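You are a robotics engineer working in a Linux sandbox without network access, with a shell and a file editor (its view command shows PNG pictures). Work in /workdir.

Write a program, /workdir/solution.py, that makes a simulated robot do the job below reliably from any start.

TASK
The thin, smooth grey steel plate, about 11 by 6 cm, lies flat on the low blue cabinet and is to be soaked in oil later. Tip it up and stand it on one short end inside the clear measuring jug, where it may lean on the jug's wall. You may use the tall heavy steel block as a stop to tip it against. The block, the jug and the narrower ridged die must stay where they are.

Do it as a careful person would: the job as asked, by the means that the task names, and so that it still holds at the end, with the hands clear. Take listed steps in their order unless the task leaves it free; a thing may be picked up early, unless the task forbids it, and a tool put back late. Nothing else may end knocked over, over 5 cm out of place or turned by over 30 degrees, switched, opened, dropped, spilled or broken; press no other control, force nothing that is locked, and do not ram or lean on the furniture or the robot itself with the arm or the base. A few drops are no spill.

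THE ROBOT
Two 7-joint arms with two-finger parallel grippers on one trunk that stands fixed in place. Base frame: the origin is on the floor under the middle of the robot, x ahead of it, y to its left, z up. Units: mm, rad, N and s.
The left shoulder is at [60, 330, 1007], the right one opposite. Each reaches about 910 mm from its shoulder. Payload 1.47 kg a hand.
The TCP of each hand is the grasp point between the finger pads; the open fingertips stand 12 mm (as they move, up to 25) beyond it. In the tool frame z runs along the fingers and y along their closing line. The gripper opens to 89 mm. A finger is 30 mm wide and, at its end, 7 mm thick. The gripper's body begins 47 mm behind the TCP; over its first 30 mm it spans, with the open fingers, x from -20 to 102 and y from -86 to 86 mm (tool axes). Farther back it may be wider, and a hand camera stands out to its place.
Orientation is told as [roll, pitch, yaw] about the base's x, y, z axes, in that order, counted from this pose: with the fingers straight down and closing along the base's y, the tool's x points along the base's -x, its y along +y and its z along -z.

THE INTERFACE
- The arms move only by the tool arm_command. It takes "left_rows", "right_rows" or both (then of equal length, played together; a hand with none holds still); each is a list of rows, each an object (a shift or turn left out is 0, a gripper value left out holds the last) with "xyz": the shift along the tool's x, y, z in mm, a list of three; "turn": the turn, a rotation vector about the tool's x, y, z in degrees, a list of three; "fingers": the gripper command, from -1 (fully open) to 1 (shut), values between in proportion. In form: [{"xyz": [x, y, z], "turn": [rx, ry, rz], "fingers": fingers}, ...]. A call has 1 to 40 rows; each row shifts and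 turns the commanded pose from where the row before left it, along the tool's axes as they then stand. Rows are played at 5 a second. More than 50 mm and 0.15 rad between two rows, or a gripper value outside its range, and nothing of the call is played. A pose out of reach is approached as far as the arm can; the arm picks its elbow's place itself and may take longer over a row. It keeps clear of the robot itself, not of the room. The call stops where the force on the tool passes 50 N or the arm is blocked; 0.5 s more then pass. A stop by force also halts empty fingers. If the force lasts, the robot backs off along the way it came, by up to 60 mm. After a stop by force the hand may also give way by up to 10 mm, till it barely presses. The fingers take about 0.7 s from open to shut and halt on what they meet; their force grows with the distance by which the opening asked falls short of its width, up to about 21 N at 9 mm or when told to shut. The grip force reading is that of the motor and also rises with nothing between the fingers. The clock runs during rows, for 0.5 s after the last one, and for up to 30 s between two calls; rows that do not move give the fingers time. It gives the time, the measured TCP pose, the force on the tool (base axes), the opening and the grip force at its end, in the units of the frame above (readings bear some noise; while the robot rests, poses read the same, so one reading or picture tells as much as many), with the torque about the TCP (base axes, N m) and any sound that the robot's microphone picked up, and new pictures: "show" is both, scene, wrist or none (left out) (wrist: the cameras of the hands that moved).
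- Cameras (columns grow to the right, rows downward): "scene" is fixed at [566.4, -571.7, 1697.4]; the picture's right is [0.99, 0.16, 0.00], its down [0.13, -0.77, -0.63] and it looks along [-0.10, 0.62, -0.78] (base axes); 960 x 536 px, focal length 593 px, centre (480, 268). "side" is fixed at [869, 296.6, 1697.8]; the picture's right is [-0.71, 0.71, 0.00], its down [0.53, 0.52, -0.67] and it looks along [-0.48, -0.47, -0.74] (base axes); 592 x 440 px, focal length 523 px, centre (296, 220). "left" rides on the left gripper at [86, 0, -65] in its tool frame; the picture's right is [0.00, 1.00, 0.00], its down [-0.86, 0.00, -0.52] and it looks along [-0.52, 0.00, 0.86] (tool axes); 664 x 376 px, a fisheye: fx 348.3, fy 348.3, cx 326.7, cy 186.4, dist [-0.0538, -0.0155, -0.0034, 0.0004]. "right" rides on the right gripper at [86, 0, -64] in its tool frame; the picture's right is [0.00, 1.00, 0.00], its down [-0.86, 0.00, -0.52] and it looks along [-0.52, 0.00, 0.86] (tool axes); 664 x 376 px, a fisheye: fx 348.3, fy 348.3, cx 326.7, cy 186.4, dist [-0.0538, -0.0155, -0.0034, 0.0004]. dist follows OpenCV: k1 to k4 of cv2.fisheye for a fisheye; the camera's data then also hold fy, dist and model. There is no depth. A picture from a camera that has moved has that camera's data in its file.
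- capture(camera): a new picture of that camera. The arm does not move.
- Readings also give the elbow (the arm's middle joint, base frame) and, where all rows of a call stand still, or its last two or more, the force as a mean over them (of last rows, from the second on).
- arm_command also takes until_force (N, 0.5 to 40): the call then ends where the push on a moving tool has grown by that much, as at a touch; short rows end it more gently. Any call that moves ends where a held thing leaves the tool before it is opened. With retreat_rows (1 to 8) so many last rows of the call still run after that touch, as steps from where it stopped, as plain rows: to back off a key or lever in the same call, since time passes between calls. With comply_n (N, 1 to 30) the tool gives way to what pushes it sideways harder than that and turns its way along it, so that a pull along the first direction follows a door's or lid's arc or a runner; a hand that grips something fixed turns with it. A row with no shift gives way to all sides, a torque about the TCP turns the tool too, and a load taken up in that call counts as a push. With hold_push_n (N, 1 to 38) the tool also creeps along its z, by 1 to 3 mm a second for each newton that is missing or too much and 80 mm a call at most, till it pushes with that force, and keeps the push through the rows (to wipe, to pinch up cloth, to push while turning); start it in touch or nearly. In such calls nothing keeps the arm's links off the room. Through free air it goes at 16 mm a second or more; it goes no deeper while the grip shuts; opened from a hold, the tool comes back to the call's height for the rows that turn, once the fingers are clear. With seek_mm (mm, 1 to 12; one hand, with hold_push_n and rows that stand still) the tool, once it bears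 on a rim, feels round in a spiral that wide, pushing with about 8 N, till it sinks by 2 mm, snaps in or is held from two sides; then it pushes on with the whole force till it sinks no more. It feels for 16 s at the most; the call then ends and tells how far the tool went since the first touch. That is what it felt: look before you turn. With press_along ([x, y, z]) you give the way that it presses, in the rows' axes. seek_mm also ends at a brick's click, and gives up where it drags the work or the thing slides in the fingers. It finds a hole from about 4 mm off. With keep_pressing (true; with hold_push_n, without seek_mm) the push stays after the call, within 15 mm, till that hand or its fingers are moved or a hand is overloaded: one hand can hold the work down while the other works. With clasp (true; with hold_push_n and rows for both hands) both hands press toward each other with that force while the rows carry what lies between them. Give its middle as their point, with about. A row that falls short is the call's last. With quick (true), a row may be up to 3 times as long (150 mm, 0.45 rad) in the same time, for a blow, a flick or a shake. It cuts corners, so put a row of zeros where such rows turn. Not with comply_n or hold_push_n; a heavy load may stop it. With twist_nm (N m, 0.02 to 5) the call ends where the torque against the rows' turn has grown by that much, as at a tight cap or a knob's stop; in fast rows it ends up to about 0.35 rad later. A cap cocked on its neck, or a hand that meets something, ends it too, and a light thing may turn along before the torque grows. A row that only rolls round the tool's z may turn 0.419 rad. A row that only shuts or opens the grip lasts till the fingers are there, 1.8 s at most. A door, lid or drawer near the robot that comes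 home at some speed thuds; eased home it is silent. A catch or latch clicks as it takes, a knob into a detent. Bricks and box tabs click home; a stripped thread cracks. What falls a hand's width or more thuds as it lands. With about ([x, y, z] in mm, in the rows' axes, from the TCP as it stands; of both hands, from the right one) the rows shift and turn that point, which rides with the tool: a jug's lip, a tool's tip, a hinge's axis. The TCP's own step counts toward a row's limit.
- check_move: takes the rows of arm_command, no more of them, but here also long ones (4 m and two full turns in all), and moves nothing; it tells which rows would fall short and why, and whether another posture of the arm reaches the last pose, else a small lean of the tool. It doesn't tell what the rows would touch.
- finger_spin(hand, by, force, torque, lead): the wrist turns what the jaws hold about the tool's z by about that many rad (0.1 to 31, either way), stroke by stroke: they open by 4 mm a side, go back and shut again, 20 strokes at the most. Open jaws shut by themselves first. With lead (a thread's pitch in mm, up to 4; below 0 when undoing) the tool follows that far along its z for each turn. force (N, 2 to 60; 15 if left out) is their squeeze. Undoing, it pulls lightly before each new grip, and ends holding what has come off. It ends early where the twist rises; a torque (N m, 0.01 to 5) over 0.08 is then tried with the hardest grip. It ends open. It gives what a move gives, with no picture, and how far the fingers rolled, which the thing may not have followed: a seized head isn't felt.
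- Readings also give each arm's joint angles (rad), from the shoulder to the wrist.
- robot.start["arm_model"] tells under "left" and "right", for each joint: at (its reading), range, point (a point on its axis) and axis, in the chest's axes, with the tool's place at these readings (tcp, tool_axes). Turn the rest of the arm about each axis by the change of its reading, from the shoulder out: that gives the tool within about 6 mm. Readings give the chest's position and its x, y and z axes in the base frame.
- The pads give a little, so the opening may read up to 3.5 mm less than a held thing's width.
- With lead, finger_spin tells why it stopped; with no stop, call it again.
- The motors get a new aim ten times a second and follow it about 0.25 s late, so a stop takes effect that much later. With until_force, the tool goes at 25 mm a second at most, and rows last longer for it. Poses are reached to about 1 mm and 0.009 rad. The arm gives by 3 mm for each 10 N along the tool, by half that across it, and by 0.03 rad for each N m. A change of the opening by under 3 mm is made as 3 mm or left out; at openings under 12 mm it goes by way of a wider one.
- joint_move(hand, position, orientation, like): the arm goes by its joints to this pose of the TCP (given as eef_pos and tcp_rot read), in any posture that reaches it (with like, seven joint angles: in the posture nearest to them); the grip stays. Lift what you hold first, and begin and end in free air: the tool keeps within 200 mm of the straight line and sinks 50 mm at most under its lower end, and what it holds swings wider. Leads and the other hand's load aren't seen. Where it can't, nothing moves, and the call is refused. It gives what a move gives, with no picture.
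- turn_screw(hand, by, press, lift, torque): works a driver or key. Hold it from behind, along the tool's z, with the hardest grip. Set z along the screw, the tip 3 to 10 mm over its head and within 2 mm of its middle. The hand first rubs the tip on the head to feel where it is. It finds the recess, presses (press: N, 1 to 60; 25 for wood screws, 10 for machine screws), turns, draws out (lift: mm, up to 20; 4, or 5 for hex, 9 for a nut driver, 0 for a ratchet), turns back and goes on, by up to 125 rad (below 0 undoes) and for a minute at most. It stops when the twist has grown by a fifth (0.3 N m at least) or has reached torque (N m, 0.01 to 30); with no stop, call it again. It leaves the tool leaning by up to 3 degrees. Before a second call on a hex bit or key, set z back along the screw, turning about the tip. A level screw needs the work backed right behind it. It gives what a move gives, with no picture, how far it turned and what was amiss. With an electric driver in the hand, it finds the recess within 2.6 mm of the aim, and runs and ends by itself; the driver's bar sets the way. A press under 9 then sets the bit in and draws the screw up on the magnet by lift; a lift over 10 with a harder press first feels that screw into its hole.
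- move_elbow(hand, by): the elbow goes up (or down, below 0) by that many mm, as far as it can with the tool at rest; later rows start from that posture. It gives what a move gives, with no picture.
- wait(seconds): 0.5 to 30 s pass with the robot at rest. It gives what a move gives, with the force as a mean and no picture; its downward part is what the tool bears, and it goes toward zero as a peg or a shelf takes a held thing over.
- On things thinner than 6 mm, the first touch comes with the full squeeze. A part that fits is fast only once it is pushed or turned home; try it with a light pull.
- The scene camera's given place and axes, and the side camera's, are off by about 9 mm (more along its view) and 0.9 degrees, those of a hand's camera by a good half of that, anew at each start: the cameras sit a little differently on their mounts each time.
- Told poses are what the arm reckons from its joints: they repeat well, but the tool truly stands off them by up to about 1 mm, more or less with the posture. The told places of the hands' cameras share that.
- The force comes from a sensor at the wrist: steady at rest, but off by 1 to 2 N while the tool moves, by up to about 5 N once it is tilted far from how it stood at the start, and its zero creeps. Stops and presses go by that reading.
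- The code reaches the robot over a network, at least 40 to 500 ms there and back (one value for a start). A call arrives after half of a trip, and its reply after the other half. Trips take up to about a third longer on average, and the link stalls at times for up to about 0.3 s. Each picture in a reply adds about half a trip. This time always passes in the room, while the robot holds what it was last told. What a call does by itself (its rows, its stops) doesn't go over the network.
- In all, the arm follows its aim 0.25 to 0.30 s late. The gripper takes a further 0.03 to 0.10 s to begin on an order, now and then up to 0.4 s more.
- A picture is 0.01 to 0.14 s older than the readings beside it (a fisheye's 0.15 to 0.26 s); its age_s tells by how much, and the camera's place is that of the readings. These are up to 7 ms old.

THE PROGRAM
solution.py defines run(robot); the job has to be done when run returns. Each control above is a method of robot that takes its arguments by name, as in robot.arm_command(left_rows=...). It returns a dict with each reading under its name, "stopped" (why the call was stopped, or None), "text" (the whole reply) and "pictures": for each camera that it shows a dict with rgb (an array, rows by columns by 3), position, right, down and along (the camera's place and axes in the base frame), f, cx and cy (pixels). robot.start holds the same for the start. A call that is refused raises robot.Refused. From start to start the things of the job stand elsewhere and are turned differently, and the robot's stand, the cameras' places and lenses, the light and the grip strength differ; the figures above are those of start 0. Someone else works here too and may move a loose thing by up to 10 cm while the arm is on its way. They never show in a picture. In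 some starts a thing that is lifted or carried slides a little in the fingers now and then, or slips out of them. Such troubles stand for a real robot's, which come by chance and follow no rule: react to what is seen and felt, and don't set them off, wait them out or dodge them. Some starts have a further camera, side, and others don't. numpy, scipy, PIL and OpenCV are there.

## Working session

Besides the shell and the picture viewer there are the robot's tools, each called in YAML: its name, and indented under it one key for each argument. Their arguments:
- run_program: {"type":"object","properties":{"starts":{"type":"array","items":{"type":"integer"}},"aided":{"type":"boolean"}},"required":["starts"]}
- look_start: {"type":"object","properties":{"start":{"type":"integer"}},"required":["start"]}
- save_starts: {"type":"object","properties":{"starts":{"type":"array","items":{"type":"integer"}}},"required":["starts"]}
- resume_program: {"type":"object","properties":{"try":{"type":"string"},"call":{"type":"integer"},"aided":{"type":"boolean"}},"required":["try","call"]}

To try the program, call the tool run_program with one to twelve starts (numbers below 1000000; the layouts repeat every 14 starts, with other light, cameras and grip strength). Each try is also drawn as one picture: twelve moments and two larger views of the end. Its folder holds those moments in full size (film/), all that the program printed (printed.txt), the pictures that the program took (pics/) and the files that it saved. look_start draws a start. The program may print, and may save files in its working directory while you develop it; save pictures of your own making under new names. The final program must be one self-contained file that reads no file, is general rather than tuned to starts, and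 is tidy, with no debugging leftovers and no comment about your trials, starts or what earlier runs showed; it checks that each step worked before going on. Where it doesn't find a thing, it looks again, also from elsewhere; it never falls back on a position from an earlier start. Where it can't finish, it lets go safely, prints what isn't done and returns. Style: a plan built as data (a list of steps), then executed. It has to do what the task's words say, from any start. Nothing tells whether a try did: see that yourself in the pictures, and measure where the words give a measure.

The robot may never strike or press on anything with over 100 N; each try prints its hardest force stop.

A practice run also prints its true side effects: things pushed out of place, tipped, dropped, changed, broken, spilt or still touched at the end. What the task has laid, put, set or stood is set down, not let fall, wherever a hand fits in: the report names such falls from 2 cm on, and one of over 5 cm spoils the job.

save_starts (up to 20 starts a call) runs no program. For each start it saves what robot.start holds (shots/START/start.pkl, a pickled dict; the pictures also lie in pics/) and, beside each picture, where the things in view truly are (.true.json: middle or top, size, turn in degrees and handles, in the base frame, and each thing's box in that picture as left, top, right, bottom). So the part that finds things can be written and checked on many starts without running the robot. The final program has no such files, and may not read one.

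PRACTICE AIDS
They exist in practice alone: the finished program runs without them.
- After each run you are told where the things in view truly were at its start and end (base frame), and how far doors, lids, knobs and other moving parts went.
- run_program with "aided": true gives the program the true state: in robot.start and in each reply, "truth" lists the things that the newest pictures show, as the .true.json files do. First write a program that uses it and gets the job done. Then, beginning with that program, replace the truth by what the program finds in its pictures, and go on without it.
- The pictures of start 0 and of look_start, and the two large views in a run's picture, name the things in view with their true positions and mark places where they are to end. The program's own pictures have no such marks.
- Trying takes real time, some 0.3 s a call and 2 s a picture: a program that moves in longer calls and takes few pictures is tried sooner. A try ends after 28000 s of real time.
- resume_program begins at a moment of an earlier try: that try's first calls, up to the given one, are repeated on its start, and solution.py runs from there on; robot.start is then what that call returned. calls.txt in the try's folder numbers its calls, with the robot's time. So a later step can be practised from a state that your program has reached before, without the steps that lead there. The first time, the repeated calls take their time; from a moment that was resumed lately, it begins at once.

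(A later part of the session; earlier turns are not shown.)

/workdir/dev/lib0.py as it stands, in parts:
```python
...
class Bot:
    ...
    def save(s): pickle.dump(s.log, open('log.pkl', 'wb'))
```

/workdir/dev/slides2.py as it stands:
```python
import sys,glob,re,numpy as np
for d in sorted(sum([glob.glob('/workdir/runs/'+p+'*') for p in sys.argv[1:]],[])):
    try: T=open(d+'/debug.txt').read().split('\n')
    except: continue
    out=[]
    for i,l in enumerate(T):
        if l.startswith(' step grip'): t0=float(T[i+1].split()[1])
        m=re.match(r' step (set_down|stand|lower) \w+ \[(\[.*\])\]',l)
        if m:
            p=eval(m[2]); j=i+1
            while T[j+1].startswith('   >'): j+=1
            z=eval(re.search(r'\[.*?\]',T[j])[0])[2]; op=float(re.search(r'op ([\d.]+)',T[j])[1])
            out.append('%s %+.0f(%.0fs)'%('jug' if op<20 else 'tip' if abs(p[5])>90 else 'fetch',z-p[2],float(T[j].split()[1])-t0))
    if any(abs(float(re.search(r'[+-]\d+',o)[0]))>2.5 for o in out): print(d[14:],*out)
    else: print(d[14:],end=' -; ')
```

run_program:
  starts: [100,101,102,103,104,105,106,107,108,109,110,111]
  aided: false

```text
start 100: the program ran to its end; ended at 98 s after 45 calls; force stops 0; side effects: none; picture: runs/019_start100/film.png
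truly, at the start (base frame, mm): steel plate middle [751.0, -94.0, 847.0], turned -112.0 degrees; oil jug middle [820.0, 300.0, 912.0], turned -7.0 degrees; steel block middle [520.0, 220.0, 900.0], turned 0.0 degrees; rolling die middle [609.0, -85.0, 851.0], turned -3.0 degrees
truly, at the end (base frame, mm): steel plate middle [801.0, 301.0, 899.0], turned -152.0 degrees; oil jug middle [820.0, 300.0, 912.0], turned -7.0 degrees; steel block middle [520.0, 220.0, 900.0], turned 0.0 degrees
The plate stands in the jug.

start 101: the program ran to its end; ended at 141 s after 59 calls; force stops 0; side effects: none; picture: runs/019_start101/film.png
truly, at the start (base frame, mm): steel plate middle [785.0, -155.0, 847.0], turned -20.0 degrees; oil jug middle [563.0, 43.0, 912.0], turned 169.0 degrees; rolling die middle [550.0, -173.0, 851.0], turned -3.0 degrees
truly, at the end (base frame, mm): steel plate middle [577.0, 41.0, 899.0], turned -33.0 degrees; oil jug middle [563.0, 43.0, 912.0], turned 169.0 degrees; steel block middle [520.0, 220.0, 900.0], turned 0.0 degrees; rolling die middle [550.0, -173.0, 851.0], turned -3.0 degrees
truly, parts that move: roller cabinet dies drawer slides from 0 (shut) to 360 (open) mm: 0 at the start, 0 to 0 on the way, 0 at the end; roller cabinet keys drawer slides from 0 (shut) to 360 (open) mm: 0 at the start, 0 to 0 on the way, 0 at the end
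Planning anew: the plate is 3 mm from its planned place.
The plate stands in the jug.

start 102: the program ran to its end; ended at 94 s after 44 calls; force stops 0; side effects: none; picture: runs/019_start102/film.png
truly, at the start (base frame, mm): steel plate middle [739.0, -94.0, 847.0], turned 176.0 degrees; oil jug middle [765.0, 171.0, 912.0], turned -152.0 degrees
truly, at the end (base frame, mm): steel plate middle [776.0, 178.0, 899.0], turned -167.0 degrees; oil jug middle [765.0, 171.0, 912.0], turned -152.0 degrees; steel block middle [570.0, 220.0, 900.0], turned 0.0 degrees; rolling die middle [600.0, -146.0, 851.0], turned -3.0 degrees
The plate stands in the jug.

start 103: the program ran to its end; ended at 113 s after 55 calls; force stops 0; side effects: none; picture: runs/019_start103/film.png
truly, at the start (base frame, mm): steel plate middle [709.0, -130.0, 847.0], turned 170.0 degrees; oil jug middle [487.0, 0.0, 912.0], turned 179.0 degrees; steel block middle [520.0, 170.0, 900.0], turned 0.0 degrees
truly, at the end (base frame, mm): steel plate middle [503.0, -1.0, 899.0], turned -119.0 degrees; oil jug middle [487.0, 0.0, 912.0], turned 179.0 degrees; steel block middle [520.0, 170.0, 900.0], turned 0.0 degrees; rolling die middle [550.0, -175.0, 851.0], turned -3.0 degrees
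truly, parts that move: roller cabinet dies drawer slides from 0 (shut) to 360 (open) mm: 0 at the start, 0 to 0 on the way, 0 at the end
The plate stands in the jug.

start 104: the program ran to its end; ended at 143 s after 69 calls; force stops 0; side effects: none; picture: runs/019_start104/film.png
truly, at the start (base frame, mm): steel plate middle [769.0, -151.0, 847.0], turned 125.0 degrees; oil jug middle [683.0, 75.0, 912.0], turned -113.0 degrees; steel block middle [520.0, 170.0, 900.0], turned 0.0 degrees
truly, at the end (base frame, mm): steel plate middle [688.0, 88.0, 899.0], turned -127.0 degrees; oil jug middle [683.0, 74.0, 912.0], turned -113.0 degrees; steel block middle [520.0, 170.0, 900.0], turned 0.0 degrees
truly, parts that move: roller cabinet dies drawer slides from 0 (shut) to 360 (open) mm: 0 at the start, 0 to 0 on the way, 0 at the end; roller cabinet keys drawer slides from 0 (shut) to 360 (open) mm: 0 at the start, 0 to 0 on the way, 0 at the end
The plate stands in the jug.

start 105: the program ran to its end; ended at 99 s after 43 calls; force stops 0; side effects: none; picture: runs/019_start105/film.png
truly, at the start (base frame, mm): steel plate middle [786.0, -143.0, 847.0], turned 46.0 degrees; oil jug middle [746.0, 51.0, 912.0], turned -150.0 degrees
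truly, at the end (base frame, mm): steel plate middle [758.0, 58.0, 899.0], turned 12.0 degrees; oil jug middle [746.0, 51.0, 912.0], turned -150.0 degrees; steel block middle [520.0, 220.0, 900.0], turned 0.0 degrees; rolling die middle [550.0, -162.0, 851.0], turned -3.0 degrees
truly, parts that move: roller cabinet dies drawer slides from 0 (shut) to 360 (open) mm: 0 at the start, 0 to 0 on the way, 0 at the end; roller cabinet keys drawer slides from 0 (shut) to 360 (open) mm: 0 at the start, 0 to 0 on the way, 0 at the end
The plate stands in the jug.

start 106: the program ran to its end; ended at 99 s after 44 calls; force stops 0; side effects: none; picture: runs/019_start106/film.png
truly, at the start (base frame, mm): steel plate middle [763.0, -149.0, 847.0], turned 72.0 degrees; oil jug middle [679.0, 44.0, 912.0], turned -127.0 degrees; steel block middle [520.0, 220.0, 900.0], turned 0.0 degrees
truly, at the end (base frame, mm): steel plate middle [688.0, 55.0, 899.0], turned 69.0 degrees; oil jug middle [679.0, 44.0, 912.0], turned -127.0 degrees; steel block middle [520.0, 220.0, 900.0], turned 0.0 degrees; rolling die middle [550.0, -135.0, 851.0], turned -3.0 degrees
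truly, parts that move: roller cabinet dies drawer slides from 0 (shut) to 360 (open) mm: 0 at the start, 0 to 0 on the way, 0 at the end; roller cabinet keys drawer slides from 0 (shut) to 360 (open) mm: 0 at the start, 0 to 0 on the way, 0 at the end
The plate stands in the jug.

start 107: the program ran to its end; ended at 95 s after 44 calls; force stops 0; side effects: none; picture: runs/019_start107/film.png
truly, at the start (base frame, mm): steel plate middle [701.0, -152.0, 847.0], turned 180.0 degrees; oil jug middle [849.0, 246.0, 912.0], turned 101.0 degrees; steel block middle [520.0, 220.0, 900.0], turned 0.0 degrees; rolling die middle [526.0, -85.0, 851.0], turned -3.0 degrees
truly, at the end (base frame, mm): steel plate middle [850.0, 233.0, 899.0], turned 137.0 degrees; oil jug middle [849.0, 246.0, 912.0], turned 101.0 degrees; steel block middle [520.0, 220.0, 900.0], turned 0.0 degrees
truly, parts that move: roller cabinet dies drawer slides from 0 (shut) to 360 (open) mm: 0 at the start, 0 to 0 on the way, 0 at the end
The plate stands in the jug.

start 108: the program ran to its end; ended at 96 s after 47 calls; force stops 0; side effects: none; picture: runs/019_start108/film.png
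truly, at the start (base frame, mm): steel plate middle [704.0, -100.0, 847.0], turned 81.0 degrees; oil jug middle [681.0, 156.0, 912.0], turned 8.0 degrees; steel block middle [520.0, 270.0, 900.0], turned 0.0 degrees; rolling die middle [550.0, -127.0, 851.0], turned -3.0 degrees
truly, at the end (base frame, mm): steel plate middle [666.0, 154.0, 899.0], turned -117.0 degrees; oil jug middle [681.0, 156.0, 912.0], turned 8.0 degrees; steel block middle [520.0, 270.0, 900.0], turned 0.0 degrees; rolling die middle [550.0, -127.0, 851.0], turned -3.0 degrees
truly, parts that move: roller cabinet dies drawer slides from 0 (shut) to 360 (open) mm: 0 at the start, 0 to 0 on the way, 0 at the end; roller cabinet keys drawer slides from 0 (shut) to 360 (open) mm: 0 at the start, 0 to 0 on the way, 0 at the end
Planning anew: the plate is 4 mm from its planned place.
The plate stands in the jug.

start 109: the program ran to its end; ended at 120 s after 56 calls; force stops 0; side effects: none; picture: runs/019_start109/film.png
truly, at the start (base frame, mm): steel plate middle [680.0, -107.0, 847.0], turned -57.0 degrees; oil jug middle [815.0, 223.0, 912.0], turned 78.0 degrees; steel block middle [520.0, 170.0, 900.0], turned 0.0 degrees; rolling die middle [550.0, -172.0, 851.0], turned -3.0 degrees
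truly, at the end (base frame, mm): steel plate middle [813.0, 209.0, 899.0], turned -137.0 degrees; oil jug middle [815.0, 223.0, 912.0], turned 78.0 degrees; steel block middle [520.0, 170.0, 900.0], turned 0.0 degrees; rolling die middle [550.0, -172.0, 851.0], turned -3.0 degrees
truly, parts that move: roller cabinet dies drawer slides from 0 (shut) to 360 (open) mm: 0 at the start, 0 to 0 on the way, 0 at the end
The plate stands in the jug.

start 110: the program ran to its end; ended at 121 s after 63 calls; force stops 0; side effects: none; picture: runs/019_start110/film.png
truly, at the start (base frame, mm): steel plate middle [740.0, -140.0, 847.0], turned -64.0 degrees; oil jug middle [655.0, 244.0, 912.0], turned 96.0 degrees; steel block middle [520.0, 220.0, 900.0], turned 0.0 degrees; rolling die middle [490.0, -85.0, 851.0], turned -3.0 degrees
truly, at the end (base frame, mm): steel plate middle [654.0, 229.0, 899.0], turned -33.0 degrees; oil jug middle [655.0, 244.0, 912.0], turned 96.0 degrees; steel block middle [520.0, 220.0, 900.0], turned 0.0 degrees
truly, parts that move: roller cabinet dies drawer slides from 0 (shut) to 360 (open) mm: 0 at the start, 0 to 0 on the way, 0 at the end; roller cabinet keys drawer slides from 0 (shut) to 360 (open) mm: 0 at the start, 0 to 0 on the way, 0 at the end
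The plate stands in the jug.

start 111: the program ran to its end; ended at 97 s after 44 calls; force stops 0; side effects: none; picture: runs/019_start111/film.png
truly, at the start (base frame, mm): steel plate middle [759.0, -106.0, 847.0], turned 58.0 degrees; oil jug middle [738.0, 132.0, 912.0], turned 35.0 degrees; steel block middle [520.0, 220.0, 900.0], turned 0.0 degrees
truly, at the end (base frame, mm): steel plate middle [728.0, 124.0, 899.0], turned -171.0 degrees; oil jug middle [738.0, 132.0, 912.0], turned 35.0 degrees; steel block middle [520.0, 220.0, 900.0], turned 0.0 degrees; rolling die middle [550.0, -169.0, 851.0], turned -3.0 degrees
truly, parts that move: roller cabinet dies drawer slides from 0 (shut) to 360 (open) mm: 0 at the start, 0 to 0 on the way, 0 at the end; roller cabinet keys drawer slides from 0 (shut) to 360 (open) mm: 0 at the start, 0 to 0 on the way, 0 at the end
The plate stands in the jug.
```

View /workdir/runs/019_start104/film.png

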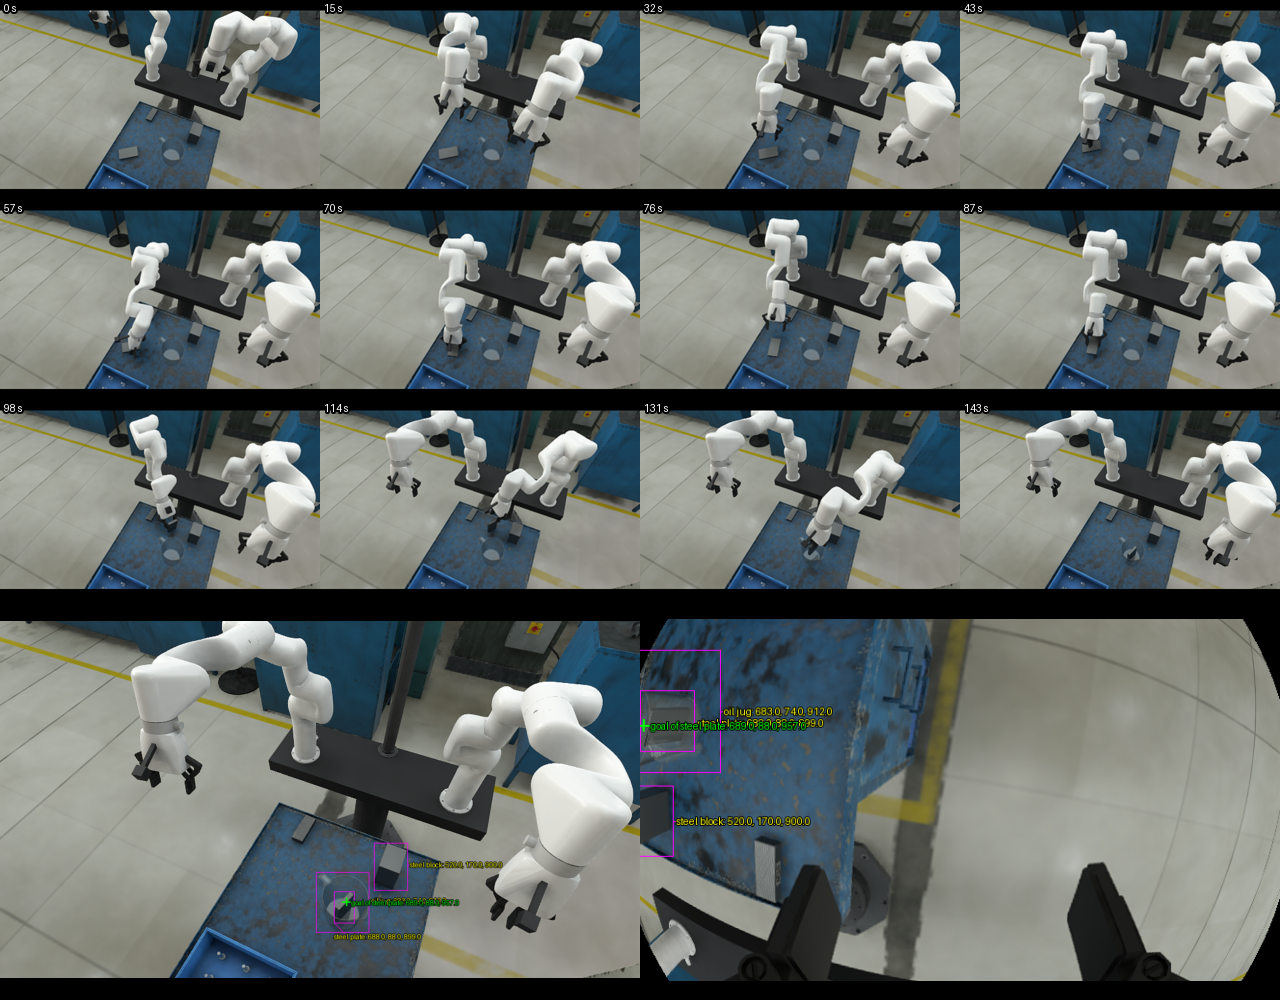

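```bash
cd /workdir && ls runs/019_start100 runs/019_start100/film; python3 dev/slides2.py 019 2>&1 | tail -20
```

```text
runs/019_start100:
calls.txt
film
film.png
pics
printed.txt
solution.py

runs/019_start100/film:
00_0s.png
01_6s.png
02_25s.png
03_30s.png
04_36s.png
05_52s.png
06_61s.png
07_72s.png
08_81s.png
09_87s.png
10_98s.png
11_98s.png
```

```bash
cd /workdir && cat > dev/ends.py <<'EOF'
import sys,glob,re
from PIL import Image, ImageDraw
runs=sorted(glob.glob('/workdir/runs/%s_start*'%sys.argv[1]))
W,H=400,300
sheet=Image.new('RGB',(W*4,H*((len(runs)+3)//4)))
for k,r in enumerate(runs):
    im=Image.open(r+'/film.png').convert('RGB')
    c=im.crop((0,620,640,980))
    c=c.crop((100,90,560,360)).resize((W,H-20))
    sheet.paste(c,((k%4)*W,(k//4)*H+20))
    ImageDraw.Draw(sheet).text(((k%4)*W+4,(k//4)*H+4),r.split('/')[-1])
sheet.save('/workdir/dev/v.png')
EOF
python3 dev/ends.py 019; cat runs/019_start104/calls.txt | cut -c1-200 | tail -25; ls runs/019_start104/pics
```

```text
45 96.2 s arm_command
46 97.3 s arm_command
47 98.5 s arm_command
48 99.9 s arm_command
49 101.6 s arm_command
50 101.8 s check_move
51 107.1 s arm_command
52 108.4 s joint_move
53 111.5 s arm_command
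54 112.7 s arm_command
55 114.2 s arm_command
56 117.4 s arm_command
57 118.5 s arm_command
58 120.0 s arm_command
59 122.0 s arm_command
60 125.9 s arm_command
61 127.0 s arm_command
62 130.8 s arm_command
63 132.7 s arm_command
64 135.6 s arm_command
65 136.8 s arm_command
66 137.9 s arm_command
67 140.1 s arm_command
68 141.2 s arm_command
69 142.8 s joint_move
000_left.json
000_left.png
000_right.json
000_right.png
000_scene.json
000_scene.png
000_side.json
000_side.png
005_left.json
005_left.png
005_right.json
005_right.png
008_left.json
008_left.png
008_right.json
008_right.png
010_left.json
010_left.png
010_right.json
010_right.png
016_right.json
016_right.png
028_right.json
028_right.png
032_right.json
032_right.png
036_right.json
036_right.png
049_right.json
049_right.png
053_right.json
053_right.png
061_right.json
061_right.png
070_left.json
070_left.png
074_left.json
074_left.png
079_left.json
079_left.png
088_left.json
088_left.png
```

View /workdir/dev/v.png

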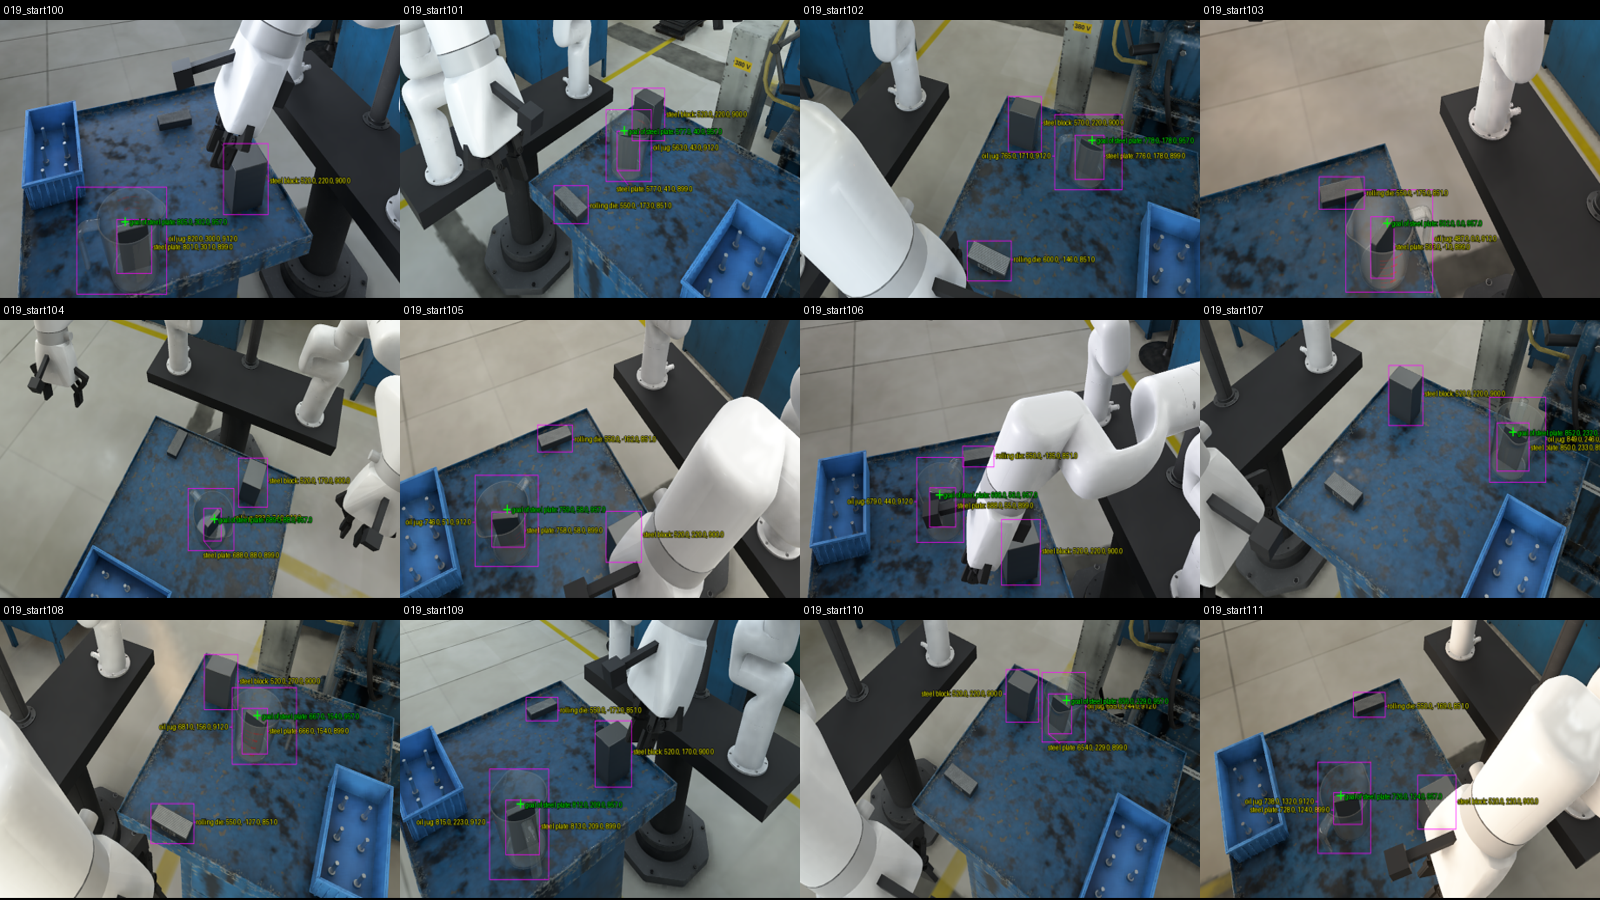

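run_program:
  starts: [112,113,2001,3002,4003,5004,6005,7006,8007,9008,10009,11010]
  aided: false

```text
start 112: the program ran to its end; ended at 109 s after 56 calls; force stops 0; side effects: none; picture: runs/020_start112/film.png
truly, at the start (base frame, mm): steel plate middle [738.0, -204.0, 847.0], turned -34.0 degrees; oil jug middle [524.0, 32.0, 912.0], turned 167.0 degrees; steel block middle [520.0, 170.0, 900.0], turned 0.0 degrees
truly, at the end (base frame, mm): steel plate middle [538.0, 29.0, 899.0], turned -5.0 degrees; oil jug middle [524.0, 32.0, 912.0], turned 167.0 degrees; steel block middle [520.0, 170.0, 900.0], turned 0.0 degrees; rolling die middle [584.0, -135.0, 851.0], turned -3.0 degrees
truly, parts that move: roller cabinet dies drawer slides from 0 (shut) to 360 (open) mm: 0 at the start, 0 to 0 on the way, 0 at the end; roller cabinet keys drawer slides from 0 (shut) to 360 (open) mm: 0 at the start, 0 to 0 on the way, 0 at the end
The plate stands in the jug.

start 113: the program ran to its end; ended at 97 s after 44 calls; force stops 0; side effects: none; picture: runs/020_start113/film.png
truly, at the start (base frame, mm): steel plate middle [725.0, -157.0, 847.0], turned -64.0 degrees; oil jug middle [711.0, 256.0, 912.0], turned 168.0 degrees; steel block middle [520.0, 170.0, 900.0], turned 0.0 degrees
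truly, at the end (base frame, mm): steel plate middle [723.0, 253.0, 899.0], turned -9.0 degrees; oil jug middle [711.0, 256.0, 912.0], turned 168.0 degrees; steel block middle [520.0, 170.0, 900.0], turned 0.0 degrees; rolling die middle [509.0, -135.0, 851.0], turned -3.0 degrees
truly, parts that move: roller cabinet dies drawer slides from 0 (shut) to 360 (open) mm: 0 at the start, 0 to 0 on the way, 0 at the end
The plate stands in the jug.

start 2001: the program ran to its end; ended at 108 s after 47 calls; force stops 0; side effects: none; picture: runs/020_start2001/film.png
truly, at the start (base frame, mm): steel plate middle [759.0, -106.0, 847.0], turned 58.0 degrees; oil jug middle [738.0, 132.0, 912.0], turned 35.0 degrees; steel block middle [520.0, 220.0, 900.0], turned 0.0 degrees
truly, at the end (base frame, mm): steel plate middle [727.0, 124.0, 899.0], turned -145.0 degrees; oil jug middle [738.0, 132.0, 912.0], turned 35.0 degrees; steel block middle [520.0, 220.0, 900.0], turned 0.0 degrees; rolling die middle [550.0, -169.0, 851.0], turned -3.0 degrees
truly, parts that move: roller cabinet dies drawer slides from 0 (shut) to 360 (open) mm: 0 at the start, 0 to 0 on the way, 0 at the end; roller cabinet keys drawer slides from 0 (shut) to 360 (open) mm: 0 at the start, 0 to 0 on the way, 0 at the end
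Planning anew: the plate is 4 mm from its planned place.
The plate stands in the jug.

start 3002: the program ran to its end; ended at 135 s after 69 calls; force stops 0; side effects: none; picture: runs/020_start3002/film.png
truly, at the start (base frame, mm): steel plate middle [769.0, -151.0, 847.0], turned 125.0 degrees; oil jug middle [683.0, 75.0, 912.0], turned -113.0 degrees; steel block middle [520.0, 170.0, 900.0], turned 0.0 degrees; rolling die middle [478.0, -135.0, 851.0], turned -3.0 degrees
truly, at the end (base frame, mm): steel plate middle [688.0, 86.0, 899.0], turned -119.0 degrees; oil jug middle [683.0, 75.0, 912.0], turned -113.0 degrees; steel block middle [520.0, 170.0, 900.0], turned 0.0 degrees
truly, parts that move: roller cabinet dies drawer slides from 0 (shut) to 360 (open) mm: 0 at the start, 0 to 0 on the way, 0 at the end
The plate stands in the jug.

start 4003: the program ran to its end; ended at 95 s after 43 calls; force stops 0; side effects: none; picture: runs/020_start4003/film.png
truly, at the start (base frame, mm): steel plate middle [759.0, -106.0, 847.0], turned 58.0 degrees; oil jug middle [738.0, 132.0, 912.0], turned 35.0 degrees; steel block middle [520.0, 220.0, 900.0], turned 0.0 degrees
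truly, at the end (base frame, mm): steel plate middle [724.0, 125.0, 899.0], turned -83.0 degrees; oil jug middle [738.0, 132.0, 912.0], turned 35.0 degrees; steel block middle [520.0, 220.0, 900.0], turned 0.0 degrees; rolling die middle [550.0, -169.0, 851.0], turned -3.0 degrees
truly, parts that move: roller cabinet dies drawer slides from 0 (shut) to 360 (open) mm: 0 at the start, 0 to 0 on the way, 0 at the end
The plate stands in the jug.

start 5004: the program ran to its end; ended at 152 s after 70 calls; force stops 0; side effects: none; picture: runs/020_start5004/film.png
truly, at the start (base frame, mm): steel plate middle [769.0, -151.0, 847.0], turned 125.0 degrees; oil jug middle [683.0, 75.0, 912.0], turned -113.0 degrees; steel block middle [520.0, 170.0, 900.0], turned 0.0 degrees; rolling die middle [478.0, -135.0, 851.0], turned -3.0 degrees
truly, at the end (base frame, mm): steel plate middle [689.0, 87.0, 899.0], turned -104.0 degrees; oil jug middle [683.0, 74.0, 912.0], turned -113.0 degrees; steel block middle [520.0, 170.0, 900.0], turned 0.0 degrees
truly, parts that move: roller cabinet dies drawer slides from 0 (shut) to 360 (open) mm: 0 at the start, 0 to 0 on the way, 0 at the end; roller cabinet keys drawer slides from 0 (shut) to 360 (open) mm: 0 at the start, 0 to 0 on the way, 0 at the end
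The plate stands in the jug.

start 6005: the program ran to its end; ended at 99 s after 43 calls; force stops 0; side effects: none; picture: runs/020_start6005/film.png
truly, at the start (base frame, mm): steel plate middle [759.0, -106.0, 847.0], turned 58.0 degrees; oil jug middle [738.0, 132.0, 912.0], turned 35.0 degrees; rolling die middle [550.0, -169.0, 851.0], turned -3.0 degrees
truly, at the end (base frame, mm): steel plate middle [724.0, 124.0, 899.0], turned -65.0 degrees; oil jug middle [738.0, 132.0, 912.0], turned 35.0 degrees; steel block middle [520.0, 220.0, 900.0], turned 0.0 degrees; rolling die middle [550.0, -169.0, 851.0], turned -3.0 degrees
truly, parts that move: roller cabinet dies drawer slides from 0 (shut) to 360 (open) mm: 0 at the start, 0 to 0 on the way, 0 at the end; roller cabinet keys drawer slides from 0 (shut) to 360 (open) mm: 0 at the start, 0 to 0 on the way, 0 at the end
The plate stands in the jug.

start 7006: the program ran to its end; ended at 145 s after 69 calls; force stops 0; side effects: none; picture: runs/020_start7006/film.png
truly, at the start (base frame, mm): steel plate middle [769.0, -151.0, 847.0], turned 125.0 degrees; oil jug middle [683.0, 75.0, 912.0], turned -113.0 degrees; steel block middle [520.0, 170.0, 900.0], turned 0.0 degrees
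truly, at the end (base frame, mm): steel plate middle [688.0, 87.0, 899.0], turned -113.0 degrees; oil jug middle [683.0, 75.0, 912.0], turned -113.0 degrees; steel block middle [520.0, 170.0, 900.0], turned 0.0 degrees
truly, parts that move: roller cabinet dies drawer slides from 0 (shut) to 360 (open) mm: 0 at the start, 0 to 0 on the way, 0 at the end; roller cabinet keys drawer slides from 0 (shut) to 360 (open) mm: 0 at the start, 0 to 0 on the way, 0 at the end
The plate stands in the jug.

start 8007: the program ran to its end; ended at 105 s after 43 calls; force stops 0; side effects: none; picture: runs/020_start8007/film.png
truly, at the start (base frame, mm): steel plate middle [759.0, -106.0, 847.0], turned 58.0 degrees; oil jug middle [738.0, 132.0, 912.0], turned 35.0 degrees; steel block middle [520.0, 220.0, 900.0], turned 0.0 degrees; rolling die middle [550.0, -169.0, 851.0], turned -3.0 degrees
truly, at the end (base frame, mm): steel plate middle [726.0, 125.0, 899.0], turned 82.0 degrees; oil jug middle [738.0, 132.0, 912.0], turned 35.0 degrees; steel block middle [520.0, 220.0, 900.0], turned 0.0 degrees; rolling die middle [550.0, -169.0, 851.0], turned -3.0 degrees
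truly, parts that move: roller cabinet dies drawer slides from 0 (shut) to 360 (open) mm: 0 at the start, 0 to 0 on the way, 0 at the end
The plate stands in the jug.

start 9008: the program ran to its end; ended at 156 s after 69 calls; force stops 0; side effects: none; picture: runs/020_start9008/film.png
truly, at the start (base frame, mm): steel plate middle [769.0, -151.0, 847.0], turned 125.0 degrees; oil jug middle [683.0, 75.0, 912.0], turned -113.0 degrees; steel block middle [520.0, 170.0, 900.0], turned 0.0 degrees; rolling die middle [478.0, -135.0, 851.0], turned -3.0 degrees
truly, at the end (base frame, mm): steel plate middle [687.0, 88.0, 899.0], turned -148.0 degrees; oil jug middle [683.0, 74.0, 912.0], turned -113.0 degrees; steel block middle [520.0, 170.0, 900.0], turned 0.0 degrees
truly, parts that move: roller cabinet dies drawer slides from 0 (shut) to 360 (open) mm: 0 at the start, 0 to 0 on the way, 0 at the end
The plate stands in the jug.

start 10009: the program ran to its end; ended at 105 s after 43 calls; force stops 0; side effects: none; picture: runs/020_start10009/film.png
truly, at the start (base frame, mm): steel plate middle [759.0, -106.0, 847.0], turned 58.0 degrees; oil jug middle [738.0, 132.0, 912.0], turned 35.0 degrees
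truly, at the end (base frame, mm): steel plate middle [724.0, 125.0, 899.0], turned -72.0 degrees; oil jug middle [738.0, 132.0, 912.0], turned 35.0 degrees; steel block middle [520.0, 220.0, 900.0], turned 0.0 degrees; rolling die middle [550.0, -169.0, 851.0], turned -3.0 degrees
truly, parts that move: roller cabinet dies drawer slides from 0 (shut) to 360 (open) mm: 0 at the start, 0 to 0 on the way, 0 at the end
The plate stands in the jug.

start 11010: the program ran to its end; ended at 129 s after 67 calls; force stops 0; side effects: none; picture: runs/020_start11010/film.png
truly, at the start (base frame, mm): steel plate middle [769.0, -151.0, 847.0], turned 125.0 degrees; oil jug middle [683.0, 75.0, 912.0], turned -113.0 degrees; rolling die middle [478.0, -135.0, 851.0], turned -3.0 degrees
truly, at the end (base frame, mm): steel plate middle [687.0, 87.0, 899.0], turned -140.0 degrees; oil jug middle [683.0, 74.0, 912.0], turned -113.0 degrees; steel block middle [520.0, 170.0, 900.0], turned 0.0 degrees
truly, parts that move: roller cabinet dies drawer slides from 0 (shut) to 360 (open) mm: 0 at the start, 0 to 0 on the way, 0 at the end
The plate stands in the jug.
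```

run_program:
  starts: [200,201,202,203,204,205,206,207,208,209,210,211]
  aided: false

```text
start 200: the program ran to its end; ended at 122 s after 50 calls; force stops 0; side effects: none; picture: runs/021_start200/film.png
truly, at the start (base frame, mm): steel plate middle [739.0, -94.0, 847.0], turned 176.0 degrees; oil jug middle [765.0, 171.0, 912.0], turned -152.0 degrees; steel block middle [570.0, 220.0, 900.0], turned 0.0 degrees; rolling die middle [600.0, -146.0, 851.0], turned -3.0 degrees
truly, at the end (base frame, mm): steel plate middle [778.0, 178.0, 899.0], turned -136.0 degrees; oil jug middle [765.0, 171.0, 912.0], turned -152.0 degrees; steel block middle [570.0, 220.0, 900.0], turned 0.0 degrees; rolling die middle [600.0, -146.0, 851.0], turned -3.0 degrees
truly, parts that move: roller cabinet dies drawer slides from 0 (shut) to 360 (open) mm: 0 at the start, 0 to 0 on the way, 0 at the end
Planning anew: the plate is 3 mm from its planned place.
The plate stands in the jug.

start 201: the program ran to its end; ended at 111 s after 55 calls; force stops 0; side effects: none; picture: runs/021_start201/film.png
truly, at the start (base frame, mm): steel plate middle [709.0, -130.0, 847.0], turned 170.0 degrees; oil jug middle [487.0, 0.0, 912.0], turned 179.0 degrees; steel block middle [520.0, 170.0, 900.0], turned 0.0 degrees; rolling die middle [550.0, -175.0, 851.0], turned -3.0 degrees
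truly, at the end (base frame, mm): steel plate middle [502.0, 0.0, 899.0], turned -178.0 degrees; oil jug middle [487.0, 0.0, 912.0], turned 179.0 degrees; steel block middle [520.0, 170.0, 900.0], turned 0.0 degrees; rolling die middle [550.0, -175.0, 851.0], turned -3.0 degrees
The plate stands in the jug.

start 202: the program ran to its end; ended at 146 s after 69 calls; force stops 0; side effects: none; picture: runs/021_start202/film.png
truly, at the start (base frame, mm): steel plate middle [769.0, -151.0, 847.0], turned 125.0 degrees; oil jug middle [683.0, 75.0, 912.0], turned -113.0 degrees; steel block middle [520.0, 170.0, 900.0], turned 0.0 degrees
truly, at the end (base frame, mm): steel plate middle [688.0, 88.0, 899.0], turned -128.0 degrees; oil jug middle [683.0, 75.0, 912.0], turned -113.0 degrees; steel block middle [520.0, 170.0, 900.0], turned 0.0 degrees
The plate stands in the jug.

start 203: the program ran to its end; ended at 94 s after 43 calls; force stops 0; side effects: none; picture: runs/021_start203/film.png
truly, at the start (base frame, mm): steel plate middle [786.0, -143.0, 847.0], turned 46.0 degrees; oil jug middle [746.0, 51.0, 912.0], turned -150.0 degrees; steel block middle [520.0, 220.0, 900.0], turned 0.0 degrees; rolling die middle [550.0, -162.0, 851.0], turned -3.0 degrees
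truly, at the end (base frame, mm): steel plate middle [755.0, 59.0, 899.0], turned -1.0 degrees; oil jug middle [746.0, 51.0, 912.0], turned -150.0 degrees; steel block middle [520.0, 220.0, 900.0], turned 0.0 degrees; rolling die middle [550.0, -162.0, 851.0], turned -3.0 degrees
truly, parts that move: roller cabinet dies drawer slides from 0 (shut) to 360 (open) mm: 0 at the start, 0 to 0 on the way, 0 at the end; roller cabinet keys drawer slides from 0 (shut) to 360 (open) mm: 0 at the start, 0 to 0 on the way, 0 at the end
The plate stands in the jug.

start 204: the program ran to its end; ended at 174 s after 70 calls; force stops 0; side effects: none; picture: runs/021_start204/film.png
truly, at the start (base frame, mm): steel plate middle [763.0, -149.0, 847.0], turned 72.0 degrees; oil jug middle [679.0, 44.0, 912.0], turned -127.0 degrees; rolling die middle [550.0, -135.0, 851.0], turned -3.0 degrees; steel block middle [520.0, 220.0, 900.0], turned 0.0 degrees
truly, at the end (base frame, mm): steel plate middle [686.0, 55.0, 899.0], turned 41.0 degrees; oil jug middle [679.0, 44.0, 912.0], turned -127.0 degrees; steel block middle [520.0, 220.0, 900.0], turned 0.0 degrees; rolling die middle [550.0, -135.0, 851.0], turned -3.0 degrees
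truly, parts that move: roller cabinet dies drawer slides from 0 (shut) to 360 (open) mm: 0 at the start, 0 to 0 on the way, 0 at the end; roller cabinet keys drawer slides from 0 (shut) to 360 (open) mm: 0 at the start, 0 to 0 on the way, 0 at the end
Looking again: the right hand did not arrive: it fell short.
The plate stands in the jug.

start 205: the program ran to its end; ended at 112 s after 44 calls; force stops 0; side effects: none; picture: runs/021_start205/film.png
truly, at the start (base frame, mm): steel plate middle [701.0, -152.0, 847.0], turned 180.0 degrees; oil jug middle [849.0, 246.0, 912.0], turned 101.0 degrees; steel block middle [520.0, 220.0, 900.0], turned 0.0 degrees
truly, at the end (base frame, mm): steel plate middle [851.0, 232.0, 899.0], turned 115.0 degrees; oil jug middle [849.0, 246.0, 912.0], turned 101.0 degrees; steel block middle [520.0, 220.0, 900.0], turned 0.0 degrees
truly, parts that move: roller cabinet dies drawer slides from 0 (shut) to 360 (open) mm: 0 at the start, 0 to 0 on the way, 0 at the end
The plate stands in the jug.

start 206: the program ran to its end; ended at 100 s after 44 calls; force stops 0; side effects: none; picture: runs/021_start206/film.png
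truly, at the start (base frame, mm): steel plate middle [704.0, -100.0, 847.0], turned 81.0 degrees; oil jug middle [681.0, 156.0, 912.0], turned 8.0 degrees; rolling die middle [550.0, -127.0, 851.0], turned -3.0 degrees
truly, at the end (base frame, mm): steel plate middle [667.0, 153.0, 899.0], turned 159.0 degrees; oil jug middle [681.0, 156.0, 912.0], turned 8.0 degrees; steel block middle [520.0, 270.0, 900.0], turned 0.0 degrees; rolling die middle [550.0, -127.0, 851.0], turned -3.0 degrees
truly, parts that move: roller cabinet dies drawer slides from 0 (shut) to 360 (open) mm: 0 at the start, 0 to 0 on the way, 0 at the end; roller cabinet keys drawer slides from 0 (shut) to 360 (open) mm: 0 at the start, 0 to 0 on the way, 0 at the end
The plate stands in the jug.

start 207: the program ran to its end; ended at 129 s after 60 calls; force stops 0; side effects: none; picture: runs/021_start207/film.png
truly, at the start (base frame, mm): steel plate middle [680.0, -107.0, 847.0], turned -57.0 degrees; oil jug middle [815.0, 223.0, 912.0], turned 78.0 degrees; rolling die middle [550.0, -172.0, 851.0], turned -3.0 degrees; steel block middle [520.0, 170.0, 900.0], turned 0.0 degrees
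truly, at the end (base frame, mm): steel plate middle [810.0, 208.0, 899.0], turned -23.0 degrees; oil jug middle [815.0, 223.0, 912.0], turned 78.0 degrees; steel block middle [520.0, 170.0, 900.0], turned 0.0 degrees; rolling die middle [550.0, -172.0, 851.0], turned -3.0 degrees
The plate stands in the jug.

start 208: the program ran to its end; ended at 120 s after 66 calls; force stops 0; side effects: none; picture: runs/021_start208/film.png
truly, at the start (base frame, mm): steel plate middle [740.0, -140.0, 847.0], turned -64.0 degrees; oil jug middle [655.0, 244.0, 912.0], turned 96.0 degrees; steel block middle [520.0, 220.0, 900.0], turned 0.0 degrees; rolling die middle [490.0, -85.0, 851.0], turned -3.0 degrees
truly, at the end (base frame, mm): steel plate middle [670.0, 155.0, 899.0], turned -71.0 degrees; oil jug middle [669.0, 169.0, 912.0], turned 95.0 degrees; steel block middle [520.0, 220.0, 900.0], turned 0.0 degrees
truly, parts that move: roller cabinet dies drawer slides from 0 (shut) to 360 (open) mm: 0 at the start, 0 to 0 on the way, 0 at the end
Planning anew: the jug is 77 mm from its planned place.
The plate stands in the jug.

start 209: the program ran to its end; ended at 93 s after 43 calls; force stops 0; side effects: none; picture: runs/021_start209/film.png
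truly, at the start (base frame, mm): steel plate middle [759.0, -106.0, 847.0], turned 58.0 degrees; oil jug middle [738.0, 132.0, 912.0], turned 35.0 degrees
truly, at the end (base frame, mm): steel plate middle [725.0, 123.0, 899.0], turned 75.0 degrees; oil jug middle [738.0, 132.0, 912.0], turned 35.0 degrees; steel block middle [520.0, 220.0, 900.0], turned 0.0 degrees; rolling die middle [550.0, -169.0, 851.0], turned -3.0 degrees
truly, parts that move: roller cabinet dies drawer slides from 0 (shut) to 360 (open) mm: 0 at the start, 0 to 0 on the way, 0 at the end; roller cabinet keys drawer slides from 0 (shut) to 360 (open) mm: 0 at the start, 0 to 0 on the way, 0 at the end
The plate stands in the jug.

start 210: the program ran to its end; ended at 128 s after 55 calls; force stops 0; side effects: none; picture: runs/021_start210/film.png
truly, at the start (base frame, mm): steel plate middle [738.0, -204.0, 847.0], turned -34.0 degrees; oil jug middle [524.0, 32.0, 912.0], turned 167.0 degrees; steel block middle [520.0, 170.0, 900.0], turned 0.0 degrees
truly, at the end (base frame, mm): steel plate middle [537.0, 29.0, 899.0], turned -1.0 degrees; oil jug middle [524.0, 32.0, 912.0], turned 167.0 degrees; steel block middle [520.0, 170.0, 900.0], turned 0.0 degrees; rolling die middle [584.0, -135.0, 851.0], turned -3.0 degrees
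truly, parts that move: roller cabinet dies drawer slides from 0 (shut) to 360 (open) mm: 0 at the start, 0 to 0 on the way, 0 at the end; roller cabinet keys drawer slides from 0 (shut) to 360 (open) mm: 0 at the start, 0 to 0 on the way, 0 at the end
The plate stands in the jug.

start 211: the program ran to its end; ended at 104 s after 44 calls; force stops 0; side effects: none; picture: runs/021_start211/film.png
truly, at the start (base frame, mm): steel plate middle [725.0, -157.0, 847.0], turned -64.0 degrees; oil jug middle [711.0, 256.0, 912.0], turned 168.0 degrees; steel block middle [520.0, 170.0, 900.0], turned 0.0 degrees; rolling die middle [509.0, -135.0, 851.0], turned -3.0 degrees
truly, at the end (base frame, mm): steel plate middle [723.0, 253.0, 899.0], turned -5.0 degrees; oil jug middle [711.0, 256.0, 912.0], turned 168.0 degrees; steel block middle [520.0, 170.0, 900.0], turned 0.0 degrees; rolling die middle [509.0, -135.0, 851.0], turned -3.0 degrees
The plate stands in the jug.
```

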